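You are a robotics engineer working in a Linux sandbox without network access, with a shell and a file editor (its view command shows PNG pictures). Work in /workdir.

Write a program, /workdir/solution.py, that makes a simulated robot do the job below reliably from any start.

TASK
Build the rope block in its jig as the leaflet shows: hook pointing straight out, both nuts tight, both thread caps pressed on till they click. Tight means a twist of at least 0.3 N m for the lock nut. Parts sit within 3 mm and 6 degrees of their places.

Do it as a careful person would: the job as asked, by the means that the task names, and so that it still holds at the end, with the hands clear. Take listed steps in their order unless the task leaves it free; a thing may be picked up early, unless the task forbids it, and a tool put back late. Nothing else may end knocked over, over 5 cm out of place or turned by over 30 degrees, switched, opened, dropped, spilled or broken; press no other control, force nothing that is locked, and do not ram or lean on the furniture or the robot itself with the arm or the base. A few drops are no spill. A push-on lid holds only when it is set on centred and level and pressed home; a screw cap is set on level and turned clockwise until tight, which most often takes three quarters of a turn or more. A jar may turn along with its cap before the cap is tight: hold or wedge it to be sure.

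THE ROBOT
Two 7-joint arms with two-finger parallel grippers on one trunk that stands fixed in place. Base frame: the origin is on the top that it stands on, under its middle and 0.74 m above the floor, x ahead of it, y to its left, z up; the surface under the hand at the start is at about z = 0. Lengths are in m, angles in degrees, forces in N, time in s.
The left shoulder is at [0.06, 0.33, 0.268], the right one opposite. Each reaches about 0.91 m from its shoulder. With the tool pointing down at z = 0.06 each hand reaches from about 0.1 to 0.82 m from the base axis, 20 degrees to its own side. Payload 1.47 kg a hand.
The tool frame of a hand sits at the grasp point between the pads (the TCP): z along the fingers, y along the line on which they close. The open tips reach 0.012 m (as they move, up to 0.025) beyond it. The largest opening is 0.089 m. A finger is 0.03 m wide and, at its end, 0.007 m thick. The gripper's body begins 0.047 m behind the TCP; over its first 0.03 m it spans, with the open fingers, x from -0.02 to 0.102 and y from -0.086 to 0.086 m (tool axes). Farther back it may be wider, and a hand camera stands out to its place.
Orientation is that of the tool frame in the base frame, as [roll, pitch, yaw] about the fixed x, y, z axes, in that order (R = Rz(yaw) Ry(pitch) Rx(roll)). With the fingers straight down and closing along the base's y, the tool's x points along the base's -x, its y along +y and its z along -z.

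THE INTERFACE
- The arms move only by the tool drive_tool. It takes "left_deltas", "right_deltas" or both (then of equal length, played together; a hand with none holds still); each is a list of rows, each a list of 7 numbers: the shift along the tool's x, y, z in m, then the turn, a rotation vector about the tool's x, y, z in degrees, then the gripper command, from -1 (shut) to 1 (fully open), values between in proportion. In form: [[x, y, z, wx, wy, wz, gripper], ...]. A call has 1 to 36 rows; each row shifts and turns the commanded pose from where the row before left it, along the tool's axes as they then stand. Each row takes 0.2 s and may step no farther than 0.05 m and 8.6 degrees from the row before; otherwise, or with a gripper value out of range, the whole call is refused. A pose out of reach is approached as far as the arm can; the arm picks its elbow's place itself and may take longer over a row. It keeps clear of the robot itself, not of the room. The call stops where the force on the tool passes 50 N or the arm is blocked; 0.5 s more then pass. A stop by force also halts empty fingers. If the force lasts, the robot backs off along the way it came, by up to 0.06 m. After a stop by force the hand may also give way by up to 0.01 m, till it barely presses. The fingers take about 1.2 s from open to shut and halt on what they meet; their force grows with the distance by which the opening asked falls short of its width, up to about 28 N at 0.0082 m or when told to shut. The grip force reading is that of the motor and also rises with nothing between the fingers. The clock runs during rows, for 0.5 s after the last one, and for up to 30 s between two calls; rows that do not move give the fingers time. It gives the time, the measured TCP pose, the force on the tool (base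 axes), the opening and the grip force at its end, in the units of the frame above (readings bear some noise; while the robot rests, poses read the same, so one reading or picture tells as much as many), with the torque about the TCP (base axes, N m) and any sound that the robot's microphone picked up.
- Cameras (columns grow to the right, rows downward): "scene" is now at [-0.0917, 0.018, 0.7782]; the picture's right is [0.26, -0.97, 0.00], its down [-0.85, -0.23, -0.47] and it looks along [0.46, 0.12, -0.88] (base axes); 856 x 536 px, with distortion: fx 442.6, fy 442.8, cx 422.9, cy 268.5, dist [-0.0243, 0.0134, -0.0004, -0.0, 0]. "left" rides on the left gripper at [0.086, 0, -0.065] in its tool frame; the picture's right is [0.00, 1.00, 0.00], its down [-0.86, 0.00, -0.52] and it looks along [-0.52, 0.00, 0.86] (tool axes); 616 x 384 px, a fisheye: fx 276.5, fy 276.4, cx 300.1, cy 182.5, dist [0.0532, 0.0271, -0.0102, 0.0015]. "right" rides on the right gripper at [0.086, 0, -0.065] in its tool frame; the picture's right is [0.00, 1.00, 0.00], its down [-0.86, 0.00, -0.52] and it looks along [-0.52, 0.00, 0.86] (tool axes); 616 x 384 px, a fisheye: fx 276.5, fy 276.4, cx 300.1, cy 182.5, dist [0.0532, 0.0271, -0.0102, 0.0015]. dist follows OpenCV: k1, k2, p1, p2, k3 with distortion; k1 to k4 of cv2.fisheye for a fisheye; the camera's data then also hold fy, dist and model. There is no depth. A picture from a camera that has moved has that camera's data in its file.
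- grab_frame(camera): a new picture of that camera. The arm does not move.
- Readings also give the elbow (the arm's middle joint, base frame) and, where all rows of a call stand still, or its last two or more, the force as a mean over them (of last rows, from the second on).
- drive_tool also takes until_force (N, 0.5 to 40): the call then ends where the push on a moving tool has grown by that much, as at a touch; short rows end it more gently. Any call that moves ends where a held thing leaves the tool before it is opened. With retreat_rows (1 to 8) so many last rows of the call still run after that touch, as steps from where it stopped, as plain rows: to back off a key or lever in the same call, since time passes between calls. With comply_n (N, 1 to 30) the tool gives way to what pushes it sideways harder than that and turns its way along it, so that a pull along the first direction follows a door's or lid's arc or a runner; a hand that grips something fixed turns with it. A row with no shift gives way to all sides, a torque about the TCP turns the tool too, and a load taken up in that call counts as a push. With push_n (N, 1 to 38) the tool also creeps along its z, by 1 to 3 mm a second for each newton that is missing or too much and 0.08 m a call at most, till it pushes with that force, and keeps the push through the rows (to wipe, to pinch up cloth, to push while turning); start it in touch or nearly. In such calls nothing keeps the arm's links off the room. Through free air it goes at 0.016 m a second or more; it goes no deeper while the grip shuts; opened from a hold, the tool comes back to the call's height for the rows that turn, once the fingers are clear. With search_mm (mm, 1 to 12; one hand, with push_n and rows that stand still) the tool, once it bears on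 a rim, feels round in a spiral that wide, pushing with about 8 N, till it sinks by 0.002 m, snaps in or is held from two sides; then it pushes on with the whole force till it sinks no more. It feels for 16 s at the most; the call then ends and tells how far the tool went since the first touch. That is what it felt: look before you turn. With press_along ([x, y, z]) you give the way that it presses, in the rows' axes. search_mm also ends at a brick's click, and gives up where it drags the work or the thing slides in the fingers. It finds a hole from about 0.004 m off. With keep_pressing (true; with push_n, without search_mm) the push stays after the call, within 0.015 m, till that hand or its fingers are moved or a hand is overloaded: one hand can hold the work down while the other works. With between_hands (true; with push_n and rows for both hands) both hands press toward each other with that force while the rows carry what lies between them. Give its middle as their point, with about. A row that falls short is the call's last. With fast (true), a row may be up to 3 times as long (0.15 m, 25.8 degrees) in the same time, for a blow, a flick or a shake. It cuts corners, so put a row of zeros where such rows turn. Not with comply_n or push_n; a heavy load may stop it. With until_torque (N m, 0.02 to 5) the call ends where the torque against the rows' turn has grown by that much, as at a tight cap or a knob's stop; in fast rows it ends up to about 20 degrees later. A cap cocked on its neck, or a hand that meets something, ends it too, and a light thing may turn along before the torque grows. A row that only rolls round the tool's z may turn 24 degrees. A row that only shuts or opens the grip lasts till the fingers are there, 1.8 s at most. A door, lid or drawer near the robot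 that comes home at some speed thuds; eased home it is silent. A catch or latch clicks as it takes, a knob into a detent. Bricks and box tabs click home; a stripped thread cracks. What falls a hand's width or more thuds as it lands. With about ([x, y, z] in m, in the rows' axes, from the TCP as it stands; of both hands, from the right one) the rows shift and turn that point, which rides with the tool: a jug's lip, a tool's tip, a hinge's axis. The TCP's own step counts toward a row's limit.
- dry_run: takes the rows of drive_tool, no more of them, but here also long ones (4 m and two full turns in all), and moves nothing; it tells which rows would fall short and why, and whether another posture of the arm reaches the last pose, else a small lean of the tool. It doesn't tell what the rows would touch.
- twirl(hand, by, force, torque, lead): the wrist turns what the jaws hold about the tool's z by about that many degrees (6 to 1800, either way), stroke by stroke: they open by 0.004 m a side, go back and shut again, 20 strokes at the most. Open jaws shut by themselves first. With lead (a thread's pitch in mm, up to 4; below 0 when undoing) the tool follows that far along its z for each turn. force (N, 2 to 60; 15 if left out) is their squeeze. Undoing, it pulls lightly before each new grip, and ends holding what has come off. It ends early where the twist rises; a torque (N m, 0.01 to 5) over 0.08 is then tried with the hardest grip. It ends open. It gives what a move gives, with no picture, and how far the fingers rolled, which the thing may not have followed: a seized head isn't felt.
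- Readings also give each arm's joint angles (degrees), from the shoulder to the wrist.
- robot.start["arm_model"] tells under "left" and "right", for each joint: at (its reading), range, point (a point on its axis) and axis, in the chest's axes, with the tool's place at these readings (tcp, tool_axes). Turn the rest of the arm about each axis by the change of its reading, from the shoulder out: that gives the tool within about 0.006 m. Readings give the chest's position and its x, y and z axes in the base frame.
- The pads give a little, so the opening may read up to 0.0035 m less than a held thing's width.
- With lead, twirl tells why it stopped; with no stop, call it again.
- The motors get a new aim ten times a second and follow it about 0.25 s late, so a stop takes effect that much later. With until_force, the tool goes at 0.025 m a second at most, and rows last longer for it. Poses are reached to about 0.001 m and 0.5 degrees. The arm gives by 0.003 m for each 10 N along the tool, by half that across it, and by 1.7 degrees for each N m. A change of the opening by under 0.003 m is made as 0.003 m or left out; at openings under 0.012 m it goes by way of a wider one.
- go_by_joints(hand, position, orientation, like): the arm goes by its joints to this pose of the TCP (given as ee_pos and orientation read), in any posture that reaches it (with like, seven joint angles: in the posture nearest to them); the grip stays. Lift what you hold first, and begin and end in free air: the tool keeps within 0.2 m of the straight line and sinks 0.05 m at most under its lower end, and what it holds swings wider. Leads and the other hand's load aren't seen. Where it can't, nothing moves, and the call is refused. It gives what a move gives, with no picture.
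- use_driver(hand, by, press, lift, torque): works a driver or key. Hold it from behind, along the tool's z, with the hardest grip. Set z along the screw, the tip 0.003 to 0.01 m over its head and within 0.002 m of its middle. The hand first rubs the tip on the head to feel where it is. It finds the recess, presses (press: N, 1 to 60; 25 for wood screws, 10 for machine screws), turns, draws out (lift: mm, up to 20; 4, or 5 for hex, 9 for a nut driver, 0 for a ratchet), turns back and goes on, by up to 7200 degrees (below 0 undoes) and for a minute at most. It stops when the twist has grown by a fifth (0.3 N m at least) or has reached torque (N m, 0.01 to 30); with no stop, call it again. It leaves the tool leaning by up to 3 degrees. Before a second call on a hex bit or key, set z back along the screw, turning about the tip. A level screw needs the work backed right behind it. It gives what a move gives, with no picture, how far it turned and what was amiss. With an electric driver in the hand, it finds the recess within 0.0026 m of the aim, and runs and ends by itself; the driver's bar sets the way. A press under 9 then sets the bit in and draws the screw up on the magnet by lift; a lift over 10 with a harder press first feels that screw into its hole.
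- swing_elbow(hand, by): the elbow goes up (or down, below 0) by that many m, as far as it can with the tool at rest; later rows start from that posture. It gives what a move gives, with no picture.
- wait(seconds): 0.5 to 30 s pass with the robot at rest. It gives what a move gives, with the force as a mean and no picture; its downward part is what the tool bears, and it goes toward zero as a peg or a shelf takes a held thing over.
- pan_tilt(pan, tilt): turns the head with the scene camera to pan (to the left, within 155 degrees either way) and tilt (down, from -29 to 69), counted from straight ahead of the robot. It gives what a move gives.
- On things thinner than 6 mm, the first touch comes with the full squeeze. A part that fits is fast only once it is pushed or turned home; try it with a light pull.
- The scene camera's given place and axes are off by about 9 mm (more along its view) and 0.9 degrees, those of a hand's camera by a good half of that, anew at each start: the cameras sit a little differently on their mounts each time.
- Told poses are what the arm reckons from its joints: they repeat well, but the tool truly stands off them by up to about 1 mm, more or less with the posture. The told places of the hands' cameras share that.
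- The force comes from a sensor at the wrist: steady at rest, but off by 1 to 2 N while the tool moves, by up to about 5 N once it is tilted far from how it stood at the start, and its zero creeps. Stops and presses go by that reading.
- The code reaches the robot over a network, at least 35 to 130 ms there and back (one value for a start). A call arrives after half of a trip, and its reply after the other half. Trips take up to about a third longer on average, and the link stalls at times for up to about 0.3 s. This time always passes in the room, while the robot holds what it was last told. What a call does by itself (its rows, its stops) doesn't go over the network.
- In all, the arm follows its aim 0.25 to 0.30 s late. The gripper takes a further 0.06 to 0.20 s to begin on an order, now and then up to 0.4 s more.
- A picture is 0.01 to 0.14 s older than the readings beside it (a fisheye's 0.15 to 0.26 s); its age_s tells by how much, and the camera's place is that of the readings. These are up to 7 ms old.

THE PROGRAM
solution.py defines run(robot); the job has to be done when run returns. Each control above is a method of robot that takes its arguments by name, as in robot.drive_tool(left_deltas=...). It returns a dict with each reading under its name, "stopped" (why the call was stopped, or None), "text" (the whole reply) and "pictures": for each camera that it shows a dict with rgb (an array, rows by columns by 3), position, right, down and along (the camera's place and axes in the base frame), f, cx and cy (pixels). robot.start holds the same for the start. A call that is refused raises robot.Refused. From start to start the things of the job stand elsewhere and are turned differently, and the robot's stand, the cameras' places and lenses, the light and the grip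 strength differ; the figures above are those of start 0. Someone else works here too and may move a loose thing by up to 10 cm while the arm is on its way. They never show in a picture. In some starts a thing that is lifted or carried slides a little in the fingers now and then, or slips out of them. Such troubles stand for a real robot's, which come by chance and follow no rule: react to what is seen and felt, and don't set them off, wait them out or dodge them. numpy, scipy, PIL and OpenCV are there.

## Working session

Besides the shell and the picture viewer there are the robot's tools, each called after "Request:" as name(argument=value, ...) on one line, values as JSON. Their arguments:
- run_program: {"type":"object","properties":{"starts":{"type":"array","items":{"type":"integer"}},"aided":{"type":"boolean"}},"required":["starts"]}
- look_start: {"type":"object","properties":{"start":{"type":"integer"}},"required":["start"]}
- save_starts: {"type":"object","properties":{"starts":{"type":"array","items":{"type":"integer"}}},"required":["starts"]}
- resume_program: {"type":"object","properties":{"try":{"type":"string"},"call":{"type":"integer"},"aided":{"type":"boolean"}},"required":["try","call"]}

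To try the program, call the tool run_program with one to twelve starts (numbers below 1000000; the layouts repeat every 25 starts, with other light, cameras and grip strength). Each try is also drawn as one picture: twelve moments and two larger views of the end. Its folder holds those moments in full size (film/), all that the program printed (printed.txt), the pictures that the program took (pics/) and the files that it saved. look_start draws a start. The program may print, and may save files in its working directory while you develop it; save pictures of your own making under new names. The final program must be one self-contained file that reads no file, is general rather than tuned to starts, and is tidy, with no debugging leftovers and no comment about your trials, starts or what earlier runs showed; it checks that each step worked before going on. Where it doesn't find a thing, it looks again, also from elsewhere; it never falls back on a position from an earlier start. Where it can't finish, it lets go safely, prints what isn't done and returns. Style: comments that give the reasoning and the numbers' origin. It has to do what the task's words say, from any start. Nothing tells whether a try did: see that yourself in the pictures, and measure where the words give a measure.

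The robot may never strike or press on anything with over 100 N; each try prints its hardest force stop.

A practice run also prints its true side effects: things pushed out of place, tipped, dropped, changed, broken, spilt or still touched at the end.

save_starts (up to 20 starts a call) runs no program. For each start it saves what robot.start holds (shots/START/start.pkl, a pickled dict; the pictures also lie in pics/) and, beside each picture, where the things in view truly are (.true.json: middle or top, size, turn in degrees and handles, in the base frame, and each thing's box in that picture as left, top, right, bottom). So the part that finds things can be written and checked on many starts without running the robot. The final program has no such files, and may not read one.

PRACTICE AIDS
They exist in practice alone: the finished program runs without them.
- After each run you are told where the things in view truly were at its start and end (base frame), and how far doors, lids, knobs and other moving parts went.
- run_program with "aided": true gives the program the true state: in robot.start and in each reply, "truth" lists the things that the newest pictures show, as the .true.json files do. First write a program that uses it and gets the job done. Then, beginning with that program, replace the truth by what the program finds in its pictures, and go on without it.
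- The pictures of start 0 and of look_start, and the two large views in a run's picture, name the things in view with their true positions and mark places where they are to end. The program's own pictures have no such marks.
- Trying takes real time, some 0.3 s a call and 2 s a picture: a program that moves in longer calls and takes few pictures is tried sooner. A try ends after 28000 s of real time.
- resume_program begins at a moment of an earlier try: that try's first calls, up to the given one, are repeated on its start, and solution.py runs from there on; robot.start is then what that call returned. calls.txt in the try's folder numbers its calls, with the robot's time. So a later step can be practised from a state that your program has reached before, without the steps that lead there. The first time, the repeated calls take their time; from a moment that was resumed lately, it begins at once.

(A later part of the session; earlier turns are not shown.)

```bash
cd /workdir; cat src/h_job.py
```

```text
# --------------------------------------------------------------------------
# The job
# --------------------------------------------------------------------------

@dataclass
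class Step:
    kind: Kind
    x: float            # the pin: 0 for the main pin, PIN_GAP for the hook's
    seat: float         # height of the part's underside at the end
    rest: float = None  # where it comes to rest when merely slid on, if that is higher

    def name(self):
        return f"{self.kind.name} on the {'hook' if self.x else 'main'} pin at {self.seat * 1000:.0f} mm"

    def pose(self, yaw=0.0):
        return flat_pose((self.x, 0), self.rest or self.seat, yaw)


# The leaflet's order; the heights add up from the parts' thicknesses.
STEPS = [Step(SPACER, PIN_GAP, 0.012), Step(SHEAVE, 0, 0.012), Step(DIVIDER, 0, 0.028),
         Step(BUSH, PIN_GAP, 0.032), Step(SHEAVE, 0, 0.032), Step(HOOK, PIN_GAP, 0.032),
         Step(DIVIDER, 0, 0.048), Step(SPACER, PIN_GAP, 0.052), Step(SHEAVE, 0, 0.052),
         Step(TOP_PLATE, 0, 0.068), Step(NUT, 0, 0.075, 0.084), Step(NUT, PIN_GAP, 0.075, 0.084),
         Step(CAP, 0, 0.088, 0.089), Step(CAP, PIN_GAP, 0.088, 0.089)]

TIGHT = 0.3     # N m, as the task asks


class Job:
    def __init__(self, robot):
        self.robot = robot
        self.hands = [Hand(robot, name) for name in ("left", "right")]
        self.flipped = [FlippedHand(hand, flip) for hand in self.hands for flip in (1, -1)]
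        self.bench = Bench(self.hands)
        self.mover = Mover(self.bench)
        self.steps = list(STEPS)        # those still to do
        self.chart = None               # the table as first seen
        self.held = None                # the part in the fingers, its pose in the tool's frame

    # ---- Looking round ----

    def get_ready(self):
        """Parks both arms straight ahead, first the one that stands farther out."""
        for hand in sorted(self.hands, key=lambda h: -h.side * h.aim[0][1]):
            radius, azimuth, _, roll, _ = hand.polar(hand.aim)
            if hand.side * azimuth < 0:         # stretching first brings the elbow in from the side
                radius = max(radius, 0.48)
            hand.move(hand.line(hand.from_polar(radius, azimuth, HIGH, roll, 0)))
            hand.unfold(hand.from_polar(0.48, 0, HIGH, roll, 0))
            hand.unfold(hand.from_polar(0.3, 0, HIGH, 0, 0))

    def look_round(self, places):
        """Pictures from high poses, which are safe wherever the leaflet and the wall stand."""
        views = []
        for hand in self.hands:
            for radius, azimuth, roll in places:
                hand.unfold(hand.from_polar(radius, hand.side * azimuth, HIGH, hand.side * roll, 0))
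                views.append(hand.look())
            hand.unfold(hand.from_polar(0.3, 0, HIGH, 0, 0))
        return views

    def find_jig(self, views):
        """Places the jig and the leaflet roughly; returns the poses that the leaflet may have."""
        bench = self.bench
        found = [find for view in views for find in close_up(view, bench.screens()).find(PINNED_PLATE)]
        if not found:
            raise Trouble("the jig is not to be seen")
        bench.jig = bench.plate = max(found, key=lambda find: find[0])[1]
        poses = leaflet_poses(views, bench.screens(), bench.jig)
        if not poses:
            raise Trouble("the leaflet is not to be seen, so no low move is safe")
        bench.set_leaflet(poses[0])
        return poses[:4]

    def calibrate(self, hand):
        """Pictures of the jig with the wrist turned all round, from near and far."""
        bench, views = self.bench, []
        azimuth = bearing(bench.jig[0] - hand.shoulder)
        for roll, z, ahead, aside in ((-130, 0.19, 0, 0), (-90, 0.14, 0, 0.05), (-40, 0.14, 0.04, 0),
                                      (0, 0.14, -0.04, -0.03), (40, 0.19, 0.03, 0.05),
                                      (90, 0.14, 0, -0.05), (130, 0.14, 0.03, 0.02)):
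            yaw = azimuth + 180 + roll
            xy = bench.jig[0][:2] + ahead * heading(yaw) + aside * heading(yaw + 90)
            try:
                self.mover.travel(hand, (np.array([*xy, z]), tool_axes(yaw)), FULL_OPENING)
                views.append(hand.look())
            except Trouble:
                continue
        if len(views) < 4:
            raise Trouble(f"the {hand.name} hand cannot look at the jig from enough sides")
        bench.jig, share = calibrate(views, bench.jig)
        bench.plate = bench.jig
        if share < 0.6:
            raise Trouble(f"the {hand.name} camera's pictures do not fit the pinned plate")
        return views

    def survey(self):
        bench = self.bench
        views = self.look_round(((0.3, 0, 50), (0.5, 0, -30), (0.5, 0, 125), (0.5, -28, -140),
                                 (0.5, -28, 40), (0.5, 0, 30)))
        try:
            poses = self.find_jig(views)
        except Trouble:
            views += self.look_round([(0.45, -25, roll) for roll in (0, 90, 150, -70, -150)] + [(0.55, 0, -130)])
            poses = self.find_jig(views)
        near = [view for hand in self.hands for view in self.calibrate(hand)]
        masks = [view.unhidden() for view in views]
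        leaflet, share = max((fit_level(views, masks, leaflet_edges, pose, (0.02, 3.0), (12, 6, 3, 1.5))
                              for pose in poses), key=lambda fit: fit[1])
        if share > 0.35:        # the right pose has 0.5 or more, a wrong one about 0.25
            bench.set_leaflet(leaflet)
        handle = Map(*TABLE, 0.003, level=0.093)
        for view in views:
            handle.add(view, bench.screens())
        blue = handle.points[handle.ring_share("blue", 0, 0.004) > 0.6][:, :2]
        if len(blue) > 20:
            bench.set_spanner(blue[np.linalg.norm(blue - np.median(blue, axis=0), axis=1) < 0.06])
        self.chart = Map(*TABLE, 0.00125)
        for view in views + near:
            self.chart.add(view, bench.screens())
        bench.notice(self.chart, (DIVIDER, TOP_PLATE))
        bench.set_rack()
        bench.notice(self.chart, self.kinds())
        self.search(self.kinds())

    def kinds(self):
        return list(dict.fromkeys(step.kind for step in self.steps))

    def missing(self, kinds):
        return [kind for kind in kinds if len(self.bench.lying(kind)) < sum(step.kind is kind for step in self.steps)]

    def seek_strays(self, chart, kinds):
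        for kind in self.missing(kinds):
            self.bench.loose += self.bench.finds(chart, kind, stray=True)[:1]

    def search(self, kinds, likely=()):
        """Looks from one place after another until as many parts are known as are needed.

        Places are `likely` for a part that has fallen or has gone from where it was.
        """
        spots = [np.array([x, y]) for x in (0.15, 0.38, 0.6, 0.8) for y in (0.0, 0.22, -0.22, 0.47, -0.47)]
        if likely:
            spots = [*likely, *sorted(spots, key=lambda spot: math.dist(spot, likely[0]))]
        for spot in spots:
            if not self.missing(kinds):
                return
            view = self.look_at(spot)
            if view:
                chart = close_up(view, self.bench.screens())
                self.bench.notice(chart, self.kinds())
                self.seek_strays(chart, kinds if likely else [])

    def look_at(self, spot):
        """A picture of that place from the first pose that gives one, or None."""
        for hand in sorted(self.hands, key=lambda h: math.dist(h.shoulder[:2], spot)):
            for z, roll, back in itertools.product((0.24, HIGH), (0, 70, -70, 140, -140), (0.0, 0.12)):
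                yaw = bearing(spot - hand.shoulder[:2]) + 180 + roll
                pose = np.array([*(spot - back * heading(yaw)), z]), tool_axes(yaw)
                if not self.mover.has_failed(hand, pose) and self.mover.approach(hand, pose, FULL_OPENING):
                    try:
                        self.mover.travel(hand, pose, FULL_OPENING)
                        return hand.look()
                    except Trouble:
                        break
        return None

    # ---- Choosing a grip ----

    def seat_yaws(self, step, grasp):
        """The part's turns on its pin. The fingers have to close across the line of the pins.

        Tightening the nuts turns the pinned plate clockwise to the end of its play and leaves
        the hook behind on its rest, so the hook is laid for that.
        """
        if step.kind is HOOK:
            return [wrap(bearing(self.bench.jig[1][:, 0]) - bearing(self.bench.plate[1][:, 0])) - 3.0]
        return [0.0] if step.kind.tail else [a - yaw_and_lean(grasp[1])[0] for a in (0, 180)]

    def seat_pose(self, hand, step, grasp):
        """The tool's pose with the part on its seat, or None if this grip cannot put it there."""
        bench, solids = self.bench, self.bench.obstacles(hand, jig=False)
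        poses = [compose(compose(bench.plate, step.pose(yaw)), grasp) for yaw in self.seat_yaws(step, grasp)]
        for pose in sorted(poses, key=lambda pose: abs(hand.polar(pose)[3])):
            above = raised(pose, 0.135 - step.pose()[0][2])
            if (abs(yaw_and_lean(pose[1])[1]) < 16 and not hand.flip and not self.mover.has_failed(hand, above)
                    and self.mover.clear(hand, [raised(pose, 0.01), above], step.kind.opening(), solids)):
                return pose
        return None

    def choices(self, part, step, direct_only=False):
        """The grips on a part as (cost, hand, grasp), the best first."""
        bench, kind, found = self.bench, part.kind, []
        flipped = [hand for hand in self.flipped if math.dist(hand.shoulder[:2], part.pose[0][:2]) < 0.22]
        # A flipped wrist would meet the table when the hook is turned over.
        for hand in self.hands + ([] if direct_only or kind.foot or kind is HOOK and part.tilt else flipped):
            solids = bench.obstacles(hand, without=part)
            for lean, grasp in grasps(part):
                pose = compose(part.pose, grasp)
                if (direct_only and abs(lean) > 16) or self.mover.has_failed(hand, hover(pose)):
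                    continue
                gap = bench.clearance(hand, pose, kind.opening(part.tilt), solids)
                if gap <= 0:
                    continue
                seat = self.seat_pose(hand, step, grasp)
                if seat is None and direct_only:
                    continue
                radius, _, _, roll, _ = hand.polar(pose)
                # Setting the part down on the way is the last resort. Otherwise: room round the
                # fingers, an upright tool, little wrist roll (above all with the elbow folded), no
                # arm that has failed there, and a middling reach.
                cost = (60 * (seat is None) + np.interp(gap, (0, 0.004, 0.012), (90, 15, 0))
                        + 1.2 * abs(lean) + (0.06 if radius > 0.2 else 0.3) * abs(roll)
                        + 25 * self.mover.failures_near(hand, hover(pose))
                        + 100 * max(0, 0.26 - radius, radius - 0.55) + 150 * max(0, -hand.side * pose[0][1])
                        + (0 if seat is None else 0.06 * abs(hand.polar(seat)[3])))
                found.append((cost, hand, grasp))
        return sorted(found, key=lambda choice: choice[0])

    def usable(self, hand, part, grasp):
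        """Whether there is a way to a grip, the last of it along the fingers."""
        pose, opening = compose(part.pose, grasp), part.kind.opening(part.tilt)
        return (self.mover.clear(hand, [backed(pose, z) for z in (0.0, 0.015, 0.035, 0.055)], opening,
                                 self.bench.obstacles(hand, without=part))
                and self.mover.approach(hand, hover(pose), opening) is not None)

    def choose(self, step):
        """The best (hand, part, grasp) for a step, or None."""
        choices = [(cost - 100 * part.score, hand, part, grasp) for part in self.bench.lying(step.kind)
                   for cost, hand, grasp in self.choices(part, step)]
        return next((choice[1:] for choice in sorted(choices, key=lambda choice: choice[0])
                     if self.usable(*choice[1:])), None)

    def better_place(self, part, step):
        """A pose to which a part can be slid over free ground and where it can be gripped, or None."""
        bench, kind, before = self.bench, part.kind, part.pose
        solids = [solid for solid in bench.obstacles(self.hands[0], without=part) if solid not in bench.rack]
        if kind.foot and before[0][2] == RAIL_TOP:          # a plate stays on its rails
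            ground, ways = RAIL_TOP, [side * bench.jig[1][:, 1] for side in (1, -1)]
        else:
            ground, ways = 0.0, [np.r_[heading(angle), 0] for angle in range(0, 360, 30)]
            solids += bench.rack
        # It may already touch or overlap something, but is to get no closer to that.
        points = part.points()
        gaps = [min(0.006, solid.distance(points).min()) - 0.001 for solid in solids]
        best, best_cost = None, math.inf
        for shift in (length * way for length in (0.04, 0.07) for way in ways):
            swept = np.vstack([points + u * shift for u in (0.25, 0.5, 0.75, 1)])
            after = np.r_[(before[0] + shift)[:2], ground], before[1]
            if (all(solid.distance(swept).min() > gap for solid, gap in zip(solids, gaps))
                    and all(solid.distance(apply(after, kind.points())).min() > 0 for solid in solids)
                    and bench.ground(before[0] + 1.3 * shift) == ground):
                part.pose = after
                cost = min((choice[0] for choice in self.choices(part, step)), default=math.inf)
                part.pose = before
                if cost < best_cost:
                    best, best_cost = after, cost
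        return best

    def drag(self, part, step):
        """Slides a part to a better place under the shut fingertips; returns whether that could be tried.

        This is for one that no grip can reach, such as a plate close to a shoulder, and for
        one that has come to lean on something.
        """
        bench, after = self.bench, self.better_place(part, step)
        if after is None:
            return False
        shift = (after[0] - part.pose[0]) * [1, 1, 0]
        top = apply(part.pose, (0.016 if part.kind.foot else 0, 0, part.kind.height))
        hands = sorted(self.hands, key=lambda hand: math.dist(hand.shoulder, top))
        # One that was missed, or seems to lie in something, is propped up by as much as a sheave's height.
        prop = 0.016 * any([part.misses, *(solid.distance(part.points()).min() < -0.002
                                           for solid in bench.obstacles(hands[0], without=part))])
        for lean, hand, roll in itertools.product((0, 12, 24, -20), hands, (0, 30, -30, 60, -60, 90, -90)):
            axes = tool_axes(bearing(top - hand.shoulder) + 180 + roll, lean)
            pose = top - axes @ [0.015 * np.sign(lean), 0, tip_reach(0)], axes
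< truncated lines 279-473 >
... the held part's edges; returns whether it still sits as it was gripped."""
        view = copy.copy(view)
        view.tool = self.bench.origin
        kind, before, mask = self.held.kind, self.held.pose, view.unhidden()
        pose, share = locate([view], [mask], cap_rim if kind is CAP else kind.edges, before, 0.005, kind.turns())
        if kind.foot:       # a plate is held off its middle, and may droop
            def place(x, level=pose):
                return compose(level, (x[:3], turn("zy", x[3:]))), None

            x, share = fit_edges([view], [mask], lambda x, eye: kind.edges(eye), place,
                                 (0.001, 0.001, 0.001, 2.0, 2.0), (3, 2, 1.5, 1, 1))
            pose = place(x)[0]
        self.held.pose = pose
        # A firm grip shifts a part by 1 mm at most. A tilted plate or hook fits its edges poorly.
        return share > (0.7 if kind.foot else 0.58 if kind.tail else 0.4) and math.dist(pose[0], before[0]) < 0.002

    def line_up(self, hand, step):
        """Looks at the pins from both sides of the load, then returns the tool's pose at the seat."""
        seat = self.seat_pose(hand, step, invert(self.held.pose))
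        if seat is None:
            return None
        views, yaw = [], yaw_and_lean(seat[1])[0]
        above = raised(seat, 0.135 - step.pose()[0][2])
        sides = [np.r_[0.03 * heading(yaw) + side * heading(yaw + 90), 0] for side in (0.06, -0.06)]
        for shift in sorted(sides, key=lambda shift: math.dist(above[0] + shift, hand.aim[0])):
            self.mover.carry(hand, self.held, (above[0] + shift, above[1]))
            self.still_held(hand)
            views.append(hand.look())
        self.still_held(hand)
        if not self.measure_held(views[-1]):
            return None
        if not self.measure_pins(views):
            raise Trouble("the pins are not where they were")
        return self.seat_pose(hand, step, invert(self.held.pose))

    def feel_for_hole(self, hand, step):
        """Rubs the held part round on the ledge where it has caught; returns whether it sank in.

        The spiral's turns lie 0.45 mm apart, about the play of a bore, and it ends 2.5 mm out.
        A plate is rocked as well, for its second hole. A push of 2 N does not tilt the part.
        """
        hole = flat_pose(apply(self.bench.plate, (step.x, 0, 0)), 0)
        tool, level = compose(invert(hole), hand.aim), hand.pose()[0][2]
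        poses = []
        for angle in 214 * np.sqrt(np.arange(1, 91)):           # 0.5 mm apart
            radius = 0.00045 * angle / 360
            rock = 700 * radius * heading(1.6 * angle)[1] if step.kind.foot else 0.0
            poses.append(compose(hole, compose(flat_pose(radius * heading(angle), 0, rock), tool)))
        for first in range(0, len(poses), 5):
            hand.rub(poses[first:first + 5], 2)
            self.still_held(hand)
            if hand.pose()[0][2] < level - 0.0015:
                return True
        return False

    def slide_on(self, hand, step, seat):
        """Lowers the held part over its pin; returns the height still missing, or None if it does not go on.

        It may catch on the pin's tip, on its shoulder or on the bush. A stop comes 0.25 s late,
        so the way down is slow: more than a few newtons would tilt the part in the fingers.
        """
        hand.move(hand.line(raised(seat, hand.aim[0][2] - seat[0][2])))
        hand.move(hand.line(raised(seat, PIN_TOP + 0.004 - step.pose()[0][2]), step=0.01), rest=2)
        # On the lowest seats the hand would meet the pins' tips; the part slides the rest alone.
        body = apply(seat, hand_points(round(step.kind.opening(), 3))[1])
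        short = next(z for z in np.arange(0.0005, 0.06, 0.001)
                     if all(pin.distance(body + z * UP).min() > 0.002 for pin in self.bench.pins()))
        goal = raised(seat, short)
        ledge = step.seat + BUSH.height if step.kind is HOOK else PIN_SHOULDER         # the lowest one

        def past():
            return ledge - step.pose()[0][2] - (hand.pose()[0][2] - seat[0][2])

        for _ in range(12):
            self.still_held(hand)
            # A catch reads up to 4 mm past its ledge; whatever comes later is only friction.
            free = past() > 0.005
            missing = hand.lower(goal, 5 if free else 1.5 if step.kind.tail else 2.5, 0.0012)
            if missing < 0.002 or free:
                return missing
            if past() <= 0.005:
                if not self.feel_for_hole(hand, step):
                    break
                goal = np.r_[hand.pose()[0][:2], goal[0][2]], hand.aim[1]
                hand.follow([raised(goal, hand.aim[0][2] - goal[0][2])])        # takes the side load off
        self.still_held(hand)
        hand.lift(seat[0][2] + 0.135 - step.pose()[0][2])
        return None

    def tamp(self, hand, step):
        """Pushes down on a part with the fingertips astride its pin; returns whether it is low enough.

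        A little rubbing frees one that has jammed askew or lies on the pin's shoulder.
        """
        opening, top = 0.015, compose(self.bench.plate, raised(step.pose(), step.kind.height))
        goals = [(top[0] + tip_reach(opening) * UP, tool_axes(bearing(top[1][:, 0]) + yaw)) for yaw in (0, 180)]
        for goal in sorted(goals, key=lambda pose: abs(hand.polar(pose)[3])):
            with contextlib.suppress(Trouble):
                hand.lift(0.14)
                self.mover.travel(hand, raised(goal, 0.14 - goal[0][2]), opening)
                for force in (5, 10, 20, 30):
                    if hand.lower(goal, force) < 0.0025:
                        return True
                    circuit = (0.0008 * heading(angle) for angle in range(0, 540, 60))
                    hand.rub([(goal[0] + [*shift, 0], goal[1]) for shift in (*circuit, (0, 0))], force)
                break
        return False

    def seated(self, hand, step):
        """Looks whether the colours of the part's top show round its pin, at the right height."""
        bench, kind = self.bench, step.kind
        yaw = yaw_and_lean(hand.aim[1])[0]
        middle = apply(bench.plate, (step.x, 0, 0))[:2]
        hand.lift(0.15)
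        hand.opening = FULL_OPENING
        bench.built.append(Part(kind, step.pose()))
        for aside in (0.0, 0.03):
            place = middle + 0.03 * heading(yaw) + aside * heading(yaw + 90)
            with contextlib.suppress(Trouble):          # from a little short of there it shows as well
                hand.move(hand.arc((np.r_[place, 0.15], tool_axes(yaw))))
            view = hand.look()
            self.measure_pins([view])
            colour = colours_of(view.tone)[kind.top[0]]
            for z in {step.seat + kind.height, step.pose()[0][2] + kind.height}:
                pins = [post(bench.plate, 0.006, z, PIN_TOP, x).points() for x in (0, PIN_GAP)]
                mask = view.unhidden([] if kind is CAP else pins, margin=1)
                pixels = view.project(apply(bench.plate, ring(*kind.top[1:], step.x) + z * UP))
                # The share is 0.7 or more with the part there, and 0.35 at most without it.
                if np.average(sample(colour, pixels), weights=sample(mask, pixels) + 1e-6) > 0.5:
                    return True
        bench.built.pop()
        return False

    def twist(self, hand):
        """Turns the shut fingers on the nut; returns the greatest twist that they kept up.

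        A brisk stroke tightens most. The slow one after it passes all of a flat and a corner
        and reads the wrist's sensor at rest, until the twist is a tenth above what is asked.
        """
        radius, azimuth, z, roll, _ = hand.polar(hand.aim)
        hand.opening = NUT.opening()
        hand.move(hand.arc(hand.from_polar(radius, azimuth, z, np.clip(roll, 40, 150), 0)), rest=1)
        (place, axes), zero, twist = hand.aim, hand.reading("moment")[2], 0.0
        hand.grip(0.0)
        hand.follow([(place, axes @ turn("z", angle)) for angle in range(23, 116, 23)])
        for _ in range(23):
            hand.follow([(place, hand.aim[1] @ turn("z", 3))])
            twist = max(twist, hand.reading("moment")[2] - zero)
            if twist >= 1.1 * TIGHT:
                break
        hand.grip(NUT.opening())
        return twist

    def come_again(self, hand, step, trouble):
        """After a trouble at a nut or cap: lets go, unwinds the arm and returns to above the pin."""
        print(f"{step.name()}: {trouble}")
        xy = apply(self.bench.plate, (step.x, 0, 0))[:2]
        hand.grip(step.kind.opening())
        hand.lift(0.15)
        self.mover.park()
        self.mover.travel(hand, (np.r_[xy, 0.15], tool_axes(bearing(xy - hand.shoulder[:2]) + 180)), hand.opening)

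    def comes_off(self, hand, step):
        """Pulls lightly at a nut that does not get tight; returns whether it came off its pin.

        One that has landed upside down looks no different, but does not take the thread.
        """
        low = hand.aim
        hand.grip(0.0)
        if hand.follow(hand.line(raised(low, 0.035), step=0.0012), until_force=3):
            hand.follow(hand.line(low))
            hand.grip(NUT.opening())
            return False
        nut = flat_pose(low[0], step.seat, yaw_and_lean(low[1])[0] + 90)
        self.held = Part(NUT, compose(invert(low), nut), tilt=180)
        self.bench.built.pop()
        return True

    def tighten(self, hand, step):
        """Runs the nut down, three laps of two turns of 1.5 mm, and tightens it; returns whether it holds."""
        xy, laps = apply(self.bench.plate, (step.x, 0, 0))[:2], 0
        for _ in range(10):
            try:
                hand.opening = NUT.opening()
                hand.move(hand.line((np.r_[xy, hand.aim[0][2]], hand.aim[1])))
                # The tips go down with the nut, 3 mm a lap, but must stay above the top plate.
                tips = max(step.rest + 0.002 - 0.003 * laps, step.seat + 0.0035)
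                hand.lower((np.r_[xy, tips + tip_reach(NUT.width())], tool_axes(yaw_and_lean(hand.aim[1])[0])), 6)
                if laps >= 3 and self.twist(hand) >= TIGHT:
                    hand.lift(0.15)
                    self.bench.built[-1].pose[0][2] = step.seat
                    return True
                if laps >= 4 and self.comes_off(hand, step):
                    return False
                hand.twirl(720, 1.5)
                laps += 1
            except Trouble as trouble:
                self.come_again(hand, step, trouble)
        raise Stuck("the nut does not get tight")

    def press(self, hand, step):
        """Presses the cap home with the shut fingertips; it takes up to about 35 N."""
        xy = apply(self.bench.plate, (step.x, 0, 0))[:2]
        for force in (24, 32, 39, 39):
            try:
                home = np.r_[xy, step.seat + CAP.height + tip_reach(0)], tool_axes(yaw_and_lean(hand.aim[1])[0])
                hand.grip(0.0)
                hand.move(hand.line(raised(home, 0.008)))
                # The arm gives by 3 mm for each 10 N.
                hand.follow(hand.line(raised(home, -0.016), step=0.001), until_force=force)
                clicked = bool(hand.reply.get("heard"))
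                hand.follow(hand.line(raised(home, 0.004)))
                if clicked:
                    return
            except Trouble as trouble:
                self.come_again(hand, step, trouble)
        raise Stuck("the cap did not click")

    def place(self, step):
        """Fetches a part and slides it on; returns whether it was felt to go all the way down.

        One that sits badly in the fingers is set down instead.
        """
        hand = self.pick(step)
        for _ in range(2):
            seat = self.line_up(hand, step)
            if seat is None:
                break
            missing = self.slide_on(hand, step, seat)
            if missing is not None:
                self.release(hand)
                return missing < 0.0025
        self.set_down(hand, step)
        return False

    def empty_hand(self, step):
        """After a trouble: sets down what the hand still holds, and lifts it clear."""
        hand = self.mover.active
        for _ in range(4):
            with contextlib.suppress(Trouble):
                if self.held and not self.holds(hand):
                    self.release(hand)      # the empty fingers may have shut on a pin
                if hand.aim[0][2] < 0.14:
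                    self.mover.climb(hand, self.held)
                if self.held:
                    self.set_down(hand, step)
                return
        if self.held:
            raise Stuck(f"there is no way to set the {step.kind.name} down")

    def fasten(self, hand, step, low):
        """Drives home a part that is on its pin; returns False if it had to come off again."""
        if step.kind is NUT:
            return self.tighten(hand, step)
        if step.kind is CAP:
            self.press(hand, step)
        elif not low and not self.tamp(hand, step):
            raise Stuck(f"the {step.kind.name} jams on its pin")
        return True

    def put_on(self, step):
        """Tries until the part is seen on its pin and felt to be home."""
        for _ in range(25):
            low = step.kind in (NUT, CAP)       # these are driven home and checked afterwards
            try:
                low |= self.place(step)
            except Trouble as trouble:
                print(f"{step.name()}: {trouble}")
                self.empty_hand(step)
            hand = self.mover.active
            below = hand.aim[0][:2]
            if math.dist(below, apply(self.bench.plate, (step.x, 0, 0))[:2]) < 0.045:
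                low = low or self.tamp(hand, step)
                if self.seated(hand, step):
                    if self.fasten(hand, step, low):
                        return
                    self.empty_hand(step)
            self.search([step.kind], [below])       # for one that has dropped
        raise Stuck(f"the {step.kind.name} does not get onto its pin")

    def build(self):
        self.get_ready()
        self.survey()
        while self.steps:
            self.put_on(self.steps[0])
            self.steps.pop(0)

    def leave(self):
        """Lets go of anything still held, right on what lies below, and takes the hand clear."""
        hand = self.mover.active
        if self.held:
            hand.lower(raised(hand.aim, 0.025 - hand.aim[0][2]), 3)
        if hand:
            hand.grip(max(hand.opening, hand.reading("grip_width") + 0.014))
            hand.lift(0.15)
            self.mover.park()


def run(robot):
    job = Job(robot)
    try:
        job.build()
        print("The rope block is built.")
    except (Trouble, Stuck, robot.Refused) as trouble:
        print(f"Stopped: {trouble}. Not done: {job.steps[0].name()} and the {len(job.steps) - 1} steps after it.")
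    with contextlib.suppress(Trouble, robot.Refused):
        job.leave()
```

```bash
cd /workdir; sed -n 272,480p src/h_job.py
```

```text
        hands = sorted(self.hands, key=lambda hand: math.dist(hand.shoulder, top))
        # One that was missed, or seems to lie in something, is propped up by as much as a sheave's height.
        prop = 0.016 * any([part.misses, *(solid.distance(part.points()).min() < -0.002
                                           for solid in bench.obstacles(hands[0], without=part))])
        for lean, hand, roll in itertools.product((0, 12, 24, -20), hands, (0, 30, -30, 60, -60, 90, -90)):
            axes = tool_axes(bearing(top - hand.shoulder) + 180 + roll, lean)
            pose = top - axes @ [0.015 * np.sign(lean), 0, tip_reach(0)], axes
            way = [(pose[0] + u * shift + (1 - u) * prop * UP, axes) for u in (0, 0.5, 1)]
            if (not self.mover.has_failed(hand, hover(pose))
                    and self.mover.clear(hand, way, 0.0, bench.obstacles(hand, without=part))
                    and self.mover.approach(hand, hover(pose), 0.0)):
                break
        else:
            return False
        self.mover.travel(hand, hover(pose), 0.0)
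        part = self.still_there(hand, part)
        if part:
            self.mover.reach_down(hand, pose, 0.024 + prop)
            hand.lower(raised(pose, -0.014), 3)
            hand.rub(hand.line((hand.aim[0] + shift, axes), step=0.003), 6)     # the pads grip better than the ground
            part.pose, part.misses = after, 0
            hand.move(hand.line(backed(hand.aim, 0.075), step=0.02))
        return True

    # ---- Fetching ----

    def measure(self, part, view):
        """Fits a loose part's edges in a close picture; returns whether they are there.

        The right shape has a share of 0.7 or more, mostly over 0.9.
        """
        kind, masks, tilt = part.kind, [view.unhidden(self.bench.screens())], 0
        pose, share = locate([view], masks, kind.edges, part.pose, 0.015, kind.turns())
        if (kind.side or kind is HOOK) and share < 0.9:
            turns = range(-90, 90, 15) if kind.side else range(-12, 13, 2)
            other = locate([view], masks, kind.fallen_edges, part.pose, 0.015, turns)
            if other[1] > max(0.65, share):
                (pose, share), tilt = other, 90 if kind.side else 180
        if kind is NUT and not tilt:        # its two faces look alike
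            tilt = 180 * (part.tilt == 180)
        if kind is CAP and not tilt:        # the hole in its underside is a third as bright as the rim
            middle, rim = (sample(view.rgb, view.project(apply(raised(pose, kind.height), ring(*radii))))[:, 0].mean()
                           for radii in ((0.0, 0.003), (0.0065, 0.008)))
            tilt = 180 if middle < 0.5 * rim else 0
        if share > 0.45:
            part.pose, part.tilt = pose, tilt
        return share > 0.45

    def still_there(self, hand, part):
        """Looks at a part and its neighbours from close by; returns it if it lies about where it was seen."""
        bench, view, kind, place = self.bench, hand.look(), part.kind, part.pose[0][:2]

        def near(parts, distance):
            return [other for other in parts if math.dist(other.pose[0][:2], place) < distance]

        known, chart = list(bench.loose), close_up(view, bench.screens())
        sure = [other for other in near(known, 0.09) if self.measure(other, view)]
        bench.notice(chart, self.kinds(), sure)
        if part in bench.loose and part not in sure:
            bench.loose.remove(part)
            bench.refuted += [part] if kind.side else []
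        self.seek_strays(chart, [kind])
        for other in near(bench.loose, 0.09):
            # A large part that has fallen may lie aslant, and then only its colours match.
            if other not in known and (self.measure(other, view) or other.stray and not other.kind.side):
                other.misses = part.misses * (other.offset(part) < 0.016)
                sure.append(other)
        return next((other for other in near(sure, 0.016) if other.kind is kind), None)

    def find_grip(self, step):
        """Brings a hand over a part and looks at it until the grip and the picture agree."""
        bench, last_seen = self.bench, self.bench.jig[0][:2]
        for _ in range(8):
            choice = self.choose(step)
            if choice is None:
                if not any(self.drag(part, step) for part in bench.lying(step.kind)):
                    self.look_again(step.kind, last_seen)
                continue
            hand, part, grasp = choice
            last_seen = part.pose[0][:2]
            if part.misses >= 2 and self.drag(part, step):
                continue
            yaw, lean = yaw_and_lean(compose(part.pose, grasp)[1])
            self.mover.travel(hand, hover(compose(part.pose, grasp)), part.kind.opening(part.tilt))
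            part = self.still_there(hand, part)
            if part is None:
                continue
            for _, other, grasp in self.choices(part, step):
                to_yaw, to_lean = yaw_and_lean(compose(part.pose, grasp)[1])
                if (other is hand and abs(to_lean - lean) < 1 and abs(wrap(to_yaw - yaw)) < 35
                        and self.usable(hand, part, grasp)):
                    return hand, part, grasp
        raise Trouble(f"no hand can get at a {step.kind.name}")

    def look_again(self, kind, last_seen):
        """Forgets the parts of a kind, and seeks them anew, first where they were."""
        known = self.bench.lying(kind)
        self.bench.loose = [part for part in self.bench.loose if part not in known]
        self.search([kind], [part.pose[0][:2] for part in known] + [last_seen])
        if not self.bench.lying(kind):
            raise Stuck(f"no {kind.name} is to be seen")

    def pick(self, step):
        hand, part, grasp = self.find_grip(step)
        kind, pose = part.kind, compose(part.pose, grasp)
        hand.opening = kind.opening(part.tilt)
        self.mover.reach_down(hand, pose, 0.024)
        width = hand.grip(0.0) if hand.lower(pose, 6) < 0.003 else hand.opening
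        # The pads give by up to 3.5 mm, and a nut is 2.6 mm wider over its corners.
        if -0.005 < width - kind.width(part.tilt) < 0.003:
            self.bench.loose.remove(part)
            in_hand = compose(invert(hand.pose()), part.pose)
            in_hand[0][1] = invert(grasp)[0][1]         # the fingers have centred it
            self.held = Part(kind, tipped(part, in_hand) if part.tilt else in_hand, tilt=part.tilt)
        else:
            part.misses += 1
            hand.grip(kind.opening(part.tilt))
        hand.move(hand.line(backed(hand.aim, 0.05), step=0.02))
        if not self.held:
            raise Trouble(f"the fingers missed the {kind.name}, ending {width * 1000:.0f} mm apart")
        if kind is HOOK and part.tilt:      # its bend is about to swing down
            hand.lift(0.13)
        return hand

    def holds(self, hand):
        return hand.reading("grip_width") > self.held.kind.width() - 0.006

    def still_held(self, hand):
        if not self.holds(hand):
            raise Trouble(f"the {self.held.kind.name} slipped out of the fingers")

    def release(self, hand):
        part, self.held = self.held, None
        hand.grip(part.kind.opening(part.tilt))

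    def spare_places(self, hand, step):
        """Places on free table for the held part, first those from where it can go straight to its pin.

        Gives the part as it will lie, the tool's pose there and the tool's way off.
        """
        bench, kind, grasp = self.bench, self.held.kind, invert(self.held.pose)
        solids, offered = bench.obstacles(hand), []
        spots = np.array([(x, y, 0.004) for x in np.arange(0.14, 0.7, 0.03) for y in np.arange(-0.45, 0.46, 0.03)])
        room = np.min([solid.distance(spots) for solid in solids], axis=0)
        table = sample(self.chart.ring_share("table", 0, 0.08), self.chart.cells(spots)).ravel()
        # The arm is most at ease with its wrist, 0.25 m behind the TCP, about 0.42 m ahead. A tool that
        # lies almost level has to point across the arm, or joint 5 might turn over on the way.
        lean, side = yaw_and_lean(grasp[1])[1], math.copysign(1, hand.polar(hand.aim)[3])
        rolls, back = ((0, 40, -40, 80, -80, 120, -120), 0.03) if lean > -60 else ((90 * side, 115 * side), 0.1)
        reach = np.linalg.norm(spots[:, :2] - hand.shoulder[:2], axis=1)
        wrist = reach + 0.25 * heading(lean)[1] * heading(rolls[0])[0]
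        cost = (np.abs(wrist - 0.42) + np.maximum(0.25 - spots[:, 0], 0)
                + 0.5 * np.linalg.norm(spots - hand.aim[0], axis=1) - 4 * np.minimum(room, 0.07))
        spots = [spots[i] for i in np.argsort(cost) if room[i] > kind.radius + 0.02 and table[i] > 0.6]
        for direct, spot, roll in itertools.product((True, False), spots, rolls):
            yaw = bearing(spot - hand.shoulder) + 180 + roll - yaw_and_lean(grasp[1])[0]
            part = Part(kind, flat_pose(spot, 0, yaw))
            pose, points = compose(part.pose, grasp), part.points()
            away = [backed(pose, back), raised(backed(pose, back), 0.075 - back * heading(lean)[0])]
            if (all(math.dist(spot, other) > 0.07 for other in offered)
                    and not self.mover.has_failed(hand, raised(pose, 0.045))
                    and min(solid.distance(points).min() for solid in solids) > 0.015
                    and self.mover.clear(hand, [pose, raised(pose, 0.045), *away], kind.opening(self.held.tilt), solids)
                    and (not direct or self.choices(part, step, direct_only=True))):
                offered.append(spot)
                yield part, pose, away

    def set_down(self, hand, step):
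        for part, pose, away in self.spare_places(hand, step):
            try:
                self.mover.carry(hand, self.held, raised(pose, 0.045), then=[pose, *away])
                break
            except Trouble:
                self.still_held(hand)
        else:
            raise Trouble(f"there is no free place for the {step.kind.name}")
        self.still_held(hand)
        hand.lower(pose, 3)
        if part.kind is NUT and self.held.tilt == 180:      # no picture would tell
            part.tilt = 180
        self.release(hand)
        self.bench.loose.append(part)
        hand.move(hand.line(raised(away[0], hand.aim[0][2] - pose[0][2]), step=0.01))
        hand.lift(away[1][0][2])

    # ---- Putting a part on its pin ----

    def measure_pins(self, views):
        """Fits the pinned plate's pose to the bare pins; returns whether they were seen."""
        bench = self.bench
        masks = [view.unhidden([apply(view.tool, self.held.points())] if self.held else []) for view in views]
        bare = bench.bare_from(0), bench.bare_from(PIN_GAP)
        if min(bare) > PIN_TOP:
            return False
        turns = range(-4, 5, 2) if max(bare) < PIN_TOP else (0,)        # one pin alone tells no turn
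        pose, share = locate(views, masks, lambda eye: pin_edges(eye, *bare), bench.plate, 0.003, turns)
        if share > 0.4:
            bench.plate = pose
        return share > 0.4

    def measure_held(self, view):
        """Fits the held part's edges; returns whether it still sits as it was gripped."""
        view = copy.copy(view)
        view.tool = self.bench.origin
        kind, before, mask = self.held.kind, self.held.pose, view.unhidden()
        pose, share = locate([view], [mask], cap_rim if kind is CAP else kind.edges, before, 0.005, kind.turns())
        if kind.foot:       # a plate is held off its middle, and may droop
            def place(x, level=pose):
                return compose(level, (x[:3], turn("zy", x[3:]))), None
```

```bash
cd /workdir; cat src/g_move.py; cat dev/ed.py; cat dev/res.py; cat dev/devsol.py; cat dev/wrap.py
```

```text
# --------------------------------------------------------------------------
# Ways and grips
# --------------------------------------------------------------------------

def grasps(part):
    """The tool's poses, in a part's frame, from which that part can be gripped, as (lean, pose).

    The hook is taken by the slanting stretch of its shank, the only place where it cannot
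    pivot between the pads; all else across the round end. A leaning tool reaches close to the
    shoulder or far from it. It holds the part near its fingers' lower corners. A part that has
    toppled needs a strong lean, as it is to be righted by leaning the other way.
    """
    kind, spot = part.kind, (0, 0)
    yaws = (0, 180) if kind.tail or part.tilt == 90 else range(30, 390, 60) if kind is NUT else range(0, 360, 15)
    leans = {0: (0, -6, 10, -12, 20, -20, 28, -30, -40), 90: (20, 28, -30, -40), 180: (28, -40)}[part.tilt]
    if kind is HOOK:
        spot, yaws, leans = ((0, 0), (0,), (18, 26)) if part.tilt else ((0.0344, 0.0091), (37.3, 217.3), leans[:4])
    for lean, yaw in itertools.product(leans, yaws):
        shift = 0.0 if any(spot) else float(np.clip(lean / 1500, -0.008, 0.008))
        rise = max(kind.tip_rise, 0.0005 + (0.015 - abs(shift)) * abs(math.sin(math.radians(lean))))
        top_would_sink = kind in (CAP, NUT) and part.tilt == 90 and (yaw == 0) != (lean > 0)
        if rise <= 0.6 * kind.height and not top_would_sink:
            axes = tool_axes(yaw, lean)
            yield lean, (np.array([*spot, rise]) - axes @ [shift, 0, tip_reach(kind.width())], axes)


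def tipped(part, in_hand):
    """The pose in the tool's frame in which a toppled part will come to lie, let go at the other end of the lean.

    Turned by about 60 degrees, a small part tips over by the rest of a right angle; the fingers
    end 17 mm below its middle. The hook is stood on its bend, 82 mm from the eye and past the
    vertical, and so lies down on its other face.
    """
    if part.kind is HOOK:
        return invert((np.array([0.025, 0, 0.071]), tool_axes(180, -85)))
    axes = tool_axes(0, -40) if yaw_and_lean(in_hand[1].T)[1] > 0 else tool_axes(180, 28)
    return apply(in_hand, part.kind.radius * UP) - 0.017 * axes[2], axes.T


def hover(pose):
    """The pose above a grip from which the part is looked at; a lean that lowers the camera needs more."""
    return raised(pose, 0.075 + 0.002 * max(0, yaw_and_lean(pose[1])[1]))


class Mover:
    """Plans and makes the moves. One arm works at a time while the other is parked."""

    def __init__(self, bench):
        self.bench = bench
        self.active = None
        self.failed = []        # (hand, pose) that the robot could not reach

    def has_failed(self, hand, pose):
        return any(hand is h and math.dist(pose[0], p[0]) < 0.02 and np.trace(pose[1].T @ p[1]) > 2.98
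                   for h, p in self.failed)

    def failures_near(self, hand, pose):
        """How often the arm has failed with its wrist about there."""
        return sum(hand is h and math.dist(apply(pose, (0, 0, -0.25)), apply(p, (0, 0, -0.25))) < 0.05
                   for h, p in self.failed)

    def clear(self, hand, poses, opening, solids, load=None, swing=20.0):
        return all(self.bench.clearance(hand, pose, opening, solids, load, swing) > 0 for pose in poses)

    def ways_up(self, hand, pose, height):
        """Ways from a pose up to a height: straight up, or else first out of the robot's corners."""
        radius, azimuth, z, roll, lean = hand.polar(pose)
        within = (hand.from_polar(r, azimuth, max(z, height), roll, lean) for r in np.arange(radius, 0.1, -0.02))
        yield [pose] + hand.line(next(filter(hand.reaches, within), pose), pose)
        if radius < 0.25 or abs(azimuth) > 70:
            for limit in (60, 30, 0) if radius < 0.25 else (70,):
                out = hand.from_polar(max(radius, 0.28), np.clip(azimuth, -limit, limit), z, roll, lean)
                yield [pose] + hand.arc(out, pose) + hand.line(raised(out, max(0, height - z)), out)

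    def route(self, hand, start, goal, opening, solids, load=None):
        """The lowest clear way between two poses, or None."""
        if not self.clear(hand, [goal], opening, solids, load):
            return None
        for height in (0.0, 0.14, 0.18, 0.24, HIGH):
            ups, downs = ([way for way in self.ways_up(hand, pose, height)
                           if self.clear(hand, way[1:], opening, solids, load)] for pose in (start, goal))
            for up, down in itertools.product(ups, downs):
                across = hand.arc(down[-1], up[-1])
                if self.clear(hand, across, opening, solids, load):
                    return up[1:] + across + down[-2::-1]
        return None

    def approach(self, hand, goal, opening):
        """A high pose from which the goal is in easy reach, and the way down from it; or None."""
        radius, azimuth, _, roll, lean = hand.polar(goal)
        solids = self.bench.obstacles(hand)
        if hand.flip:       # as the wrist turns over, the tool swings out by 0.2 m
            highs = [hand.from_polar(r, hand.side * a, HIGH, roll, 0) for r, a in ((0.3, 0), (0.42, -25))]
            highs = [high for high in highs if all(wall.distance(high[0][None]) > 0.3 for wall in self.bench.walls)]
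        else:
            highs = [hand.from_polar(r, np.clip(azimuth, -limit, limit), HIGH, roll, tilt) for r, limit, tilt in (
                (np.clip(radius, 0.3, 0.55), 80, 0), (0.48, 80, 0), (0.48, 80, lean), (0.38, 80, 0), (0.38, 30, 0))]
        for high in highs:
            if self.clear(hand, [high], opening, solids):
                way = self.route(hand, high, goal, opening, solids)
                if way:
                    return high, way
        return None

    def climb(self, hand, held=None):
        """Gains some height: straight up, or aslant if a joint is at its end, or else by the joints."""
        radius, azimuth, z, roll, lean = hand.polar(hand.aim)
        solids, load = self.bench.obstacles(hand), held and held.points()
        for gain, out, ahead, upright in itertools.product((0.045, 0.02), (0, 0.08, -0.08), (0, 0.25), (0, 0.5)):
            way = hand.arc(hand.from_polar(radius + out, azimuth * (1 - ahead), z + gain, roll, lean * (1 - upright)))
            aslant = out or ahead or upright
            if (not aslant or self.clear(hand, way, hand.opening, solids, load)) and hand.can_follow(way):
                hand.move(way)
                return
        hand.plain.unfold(hand.from_polar(np.clip(radius, 0.3, 0.55), np.clip(azimuth, -60, 60), HIGH, roll, 0))

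    def rise(self, hand):
        """Takes an empty hand up to the travelling height."""
        while hand.aim[0][2] < HIGH - 0.02:
            found = self.approach(hand, hand.aim, hand.opening)
            way = found and found[1][-2::-1] + [found[0]]
            if way and hand.can_follow(way):
                hand.move(way)
            else:
                self.climb(hand)

    def swing(self, hand, high):
        """Goes between high poses, on a wider arc where the elbow would swing back to the wall."""
        plain = hand.plain
        if hand.wrist_flipped():
            plain.unfold(hand.aim)
        if not self.clear(plain, hand.arc(high), hand.opening, self.bench.walls, swing=0.0):
            for pose in (hand.aim, high):
                plain.unfold(hand.from_polar(0.48, *hand.polar(pose)[1:]))
        plain.unfold(high)
        if hand.flip:
            hand.unfold(high)

    def park(self):
        if self.active:
            self.rise(self.active)
            self.swing(self.active.plain, self.active.from_polar(0.3, 0, HIGH, 0, 0))
            self.active = None

    def drive(self, hand, poses, then=()):
        """Follows a way after asking the robot, also about what is to come `then`.

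        A goal that the arm cannot reach is not tried again.
        """
        try:
            if not hand.can_follow([*poses, *then]):
                raise Trouble(f"the {hand.name} arm cannot get there")
            hand.move(poses)
        except Trouble:
            self.failed.append((hand, poses[-1]))
            raise

    def travel(self, hand, goal, opening):
        """Takes an empty hand to a pose: directly if it is near, else by way of a high pose."""
        way = None
        if hand is not self.active:
            self.park()
        elif (math.dist(hand.aim[0], goal[0]) < 0.13 and abs(hand.polar(hand.aim)[3] - hand.polar(goal)[3]) < 65
              and hand.wrist_flipped() == bool(hand.flip)):
            way = self.route(hand, hand.aim, goal, max(opening, hand.opening), self.bench.obstacles(hand))
        self.active = hand
        if not way:
            found = self.approach(hand, goal, opening)
            if not found:
                self.failed.append((hand, goal))
                raise Trouble(f"the {hand.name} arm has no clear way")
            self.rise(hand)
            self.swing(hand, found[0])
            way = found[1]
        hand.opening = opening
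        self.drive(hand, way)

    def reach_down(self, hand, pose, short):
        """Goes from the hover pose to just before a pose, if the robot can follow all the way."""
        way = hand.line(backed(pose, 0.075), step=0.02)
        way += hand.line(backed(pose, short), way[-1], 0.02)
        if not hand.can_follow(way + [pose]):
            self.failed.append((hand, hover(pose)))
            raise Trouble(f"the {hand.name} arm cannot reach down there")
        hand.move(way, rest=1)

    def carry(self, hand, held, goal, then=()):
        way = self.route(hand, hand.aim, goal, held.kind.width(held.tilt), self.bench.obstacles(hand), held.points())
        if not way:
            raise Trouble(f"there is no clear way for the {held.kind.name}")
        self.drive(hand, way, then)
import glob
def rep(old,new,count=1):
    hits=[f for f in sorted(glob.glob('/workdir/src/[a-z]_*.py')) if old in open(f).read()]
    assert len(hits)==1 or (count==0 and hits),(len(hits),old)
    for f in hits:
        s=open(f).read(); assert count==0 or s.count(old)==count,(s.count(old),old)
        open(f,'w').write(s.replace(old,new))
def between(a,b,new):
    "replaces from the start of a up to (not including) b"
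    hits=[f for f in sorted(glob.glob('/workdir/src/[a-z]_*.py')) if a in open(f).read()]
    assert len(hits)==1,(len(hits),a)
    s=open(hits[0]).read(); assert s.count(a)==1,a; i=s.index(a); k=s.index(b,i) if b else len(s)
    open(hits[0],'w').write(s[:i]+new+s[k:])
"""Goes on with a recorded try from the beginning of step k, with the present program."""
import wrap as harness
from rv import *
def resume(robot,run,k,then=None):
    d,calls,fits,state=open_run(run); H,V=views(calls,state,state[0]['call']+1)
    def hook(R):
        j=job_at(calls,state,k); j.robot=R; built=j.bench.built; j.bench.built=[]
        j.chart=Map(*TABLE,.00125)
        for v in list(V.values())[:26]: j.chart.add(v,j.bench.screens())
        j.bench.built=built
        for h,hue in zip(j.hands,state[k]['hues']): h.robot=R; h.reply=R.start; h.table_hue=hue
        if then: return then(j)
        j.get_ready=j.survey=lambda:None; J=prog.Job; prog.Job=lambda r:j; prog.run(R)
    harness.main(robot,hook)
if __name__=='__main__':
    d,calls,fits,state=open_run(sys.argv[1]); print([(k,STEPS[k].kind.name[:5],s['call']) for k,s in enumerate(state)])
import sys; sys.path.insert(0,'/workdir/dev')
import wrap
def run(robot): wrap.main(robot)
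"""Development harness: records calls and logs what the program does."""
import sys,time,pickle,traceback; sys.path.insert(0,'/workdir/dev')
import prog, numpy as np
from prog import *
from rec import Rec
LOG=[]; FITS=[]; STATE=[]
def main(robot,job_hook=None):
    R=Rec(robot)
    def now():
        return next((r['time'] for n,k,r in R.calls[::-1] if 'time' in r),0)
    def log(*a): LOG.append(f'[{len(R.calls)-1} {now():.0f}s] '+' '.join(str(x) for x in a))
    def say(*a): log('!!',*a); str(a[0]).startswith(('Stop','Trace','The ')) and print(str(a[0])[-200:])
    prog.print=say; prog.log=log
    def after(cls,name,fmt):
        f=getattr(cls,name)
        def g(*a,**k):
            r=f(*a,**k); s=fmt(r,*a,**k)
            if s is not None: log(name,s)
            return r
        setattr(cls,name,g)
    def pol(h,p): return np.round(h.polar(p)*[100,1,100,1,1]).astype(int).tolist()
    fl=prog.fit_level; lc=prog.locate; first=[None]
    def locate(views,masks,edges,pose,*a):
        first[0]=pose; return lc(views,masks,edges,pose,*a)
    prog.locate=locate
    def fit_level(views,masks,edges,pose,*a,**k):
        p,q=fl(views,masks,edges,pose,*a,**k); pose=first[0] or pose; first[0]=None; d=compose(invert(pose),p); who=sys._getframe(1)
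        while who.f_code.co_name.startswith(('<','locate')) or who.f_code.co_name.startswith('fit'): who=who.f_back
        log('   fit',who.f_code.co_name,(d[0][:2]*1e3).round(2),round(bearing(d[1][:,0]),1),'q',round(q,2))
        FITS.append(dict(who=who.f_code.co_name,line=len(LOG)-1,calls=[v.call for v in views],pose=p,start=pose,q=q,px=[v.project(apply(p,edges(apply(invert(p),v.camera()[0]))[0])) for v in views],masks=[m>0 for m in masks]))
        return p,q
    prog.fit_level=fit_level
    lk=Hand.look
    def look(h):
        v=lk(h); v.call=len(R.calls)-1; return v
    Hand.look=look
    after(prog,'calibrate',lambda r,v,j:f'{len(v)} {r[0][0].round(4)} {bearing(r[0][1][:,0]):.2f} q {r[1]:.2f}')
    after(Job,'survey',lambda r,j:[(p.kind.name[:5],*p.pose[0][:2].round(3).tolist(),round(float(p.score),2)) for p in j.bench.loose])
    after(Job,'choose',lambda r,j,s:r and f'{s.kind.name} {r[1].pose[0][:2].round(3)}{" TILT"+str(r[1].tilt) if r[1].tilt else ""}{" stray" if r[1].stray else ""} {r[0].name}{r[0].flip or ""} {pol(r[0],compose(r[1].pose,r[2]))}')
    after(Job,'drag',lambda r,j,p,s:f'{p.kind.name} {p.pose[0].round(3)} {r}')
    after(Job,'look_at',lambda r,j,s:f'{np.round(s,2)} {r is not None}')
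    after(Job,'set_down',lambda r,j,*a:j.bench.loose[-1].pose[0].round(3))
    after(Job,'feel_for_hole',lambda r,j,h,s:f'{r}')
    after(Hand,'lower',lambda r,h,g,f,*a:f'{r*1e3:.1f} F{h.reading("ft_force")} M{h.reading("moment")}')
    after(Hand,'grip',lambda r,h,o:f'{r*1e3:.1f}' if o==0 else None)
    after(Job,'seated',lambda r,j,h,s,*a:f'{s.name()} {r}')
    after(Job,'tamp',lambda r,*a:f'{r}')
    after(Job,'comes_off',lambda r,*a:f'{r}')
    after(Mover,'climb',lambda r,m,h,*a:f'{pol(h,h.aim)}')
    after(Job,'twist',lambda r,*a:f'{r:.2f}')
    do=Job.put_on
    def do2(j,step):
        log('=====',step.name())
        STATE.append(dict(call=len(R.calls)-1,steps=len(j.steps),mounts=[h.mount for h in j.hands],hues=[h.table_hue for h in j.hands],aims=[h.aim for h in j.hands],openings=[h.opening for h in j.hands],active=j.mover.active and j.mover.active.name,
            bench={k:getattr(j.bench,k) for k in('leaflet','walls','rack','spanner','jig','plate')},loose=[(p.kind.name,p.pose,p.score) for p in j.bench.loose]))
        return do(j,step)
    Job.put_on=do2
    import os
    if os.path.exists('/workdir/dev/faults.txt'):       # drops on purpose, to test the recovery
        P=float(open('/workdir/dev/faults.txt').read()); rng=np.random.default_rng(int(robot.start['pictures']['scene']['rgb'].sum())); armed=[False,0]
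        pk=Job.pick; dr=Mover.drive; la=Job.look_again
        def pick(j,step):
            h=pk(j,step); armed[:]=True,len(R.calls); return h
        def look_again(j,*a):
            if armed[1] and len(R.calls)-armed[1]>170: raise Stuck('harness: no pick for long')
            return la(j,*a)
        def drive(m,hand,poses,then=()):
            go,armed[0]=armed[0],False
            if go and sys._getframe(1).f_code.co_name=='carry' and rng.random()<P and len(poses)<36 and hand.can_follow(poses):
                way=(list(poses)+[poses[-1]]*3)[:rng.integers(0,len(poses))+3]; rows=hand.rows(way)
                for r in rows[-3:]: r[6]=2*(hand.reading('grip_width')+.009)/.089-1
                hand.reply=R.drive_tool(**{hand.name+'_deltas':rows}); hand.aim=hand.pose() if hand.reply['stopped'] else way[-1]
                hand.grip(0.0); raise Trouble(f'INJECTED drop at {hand.aim[0].round(3)}')
            return dr(m,hand,poses,then)
        Job.pick=pick; Mover.drive=drive; Job.look_again=look_again
    t0=time.process_time()
    try: (job_hook or prog.run)(R)
    except Exception: say(traceback.format_exc()[-900:])
    finally:
        for i,(n,k,r) in enumerate(R.calls):
            if n=='twirl' or 'heard' in r: LOG.append(f'#{i} {n} {r.get("fingers rolled")} {r.get("heard")} {(r.get("stopped") or "")[:75]}')
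        LOG.append(f'cpu {time.process_time()-t0:.0f}')
        R.save(); open('log.txt','w').write('\n'.join(LOG)+'\n'); pickle.dump((FITS,STATE),open('fits.pkl','wb'))
```

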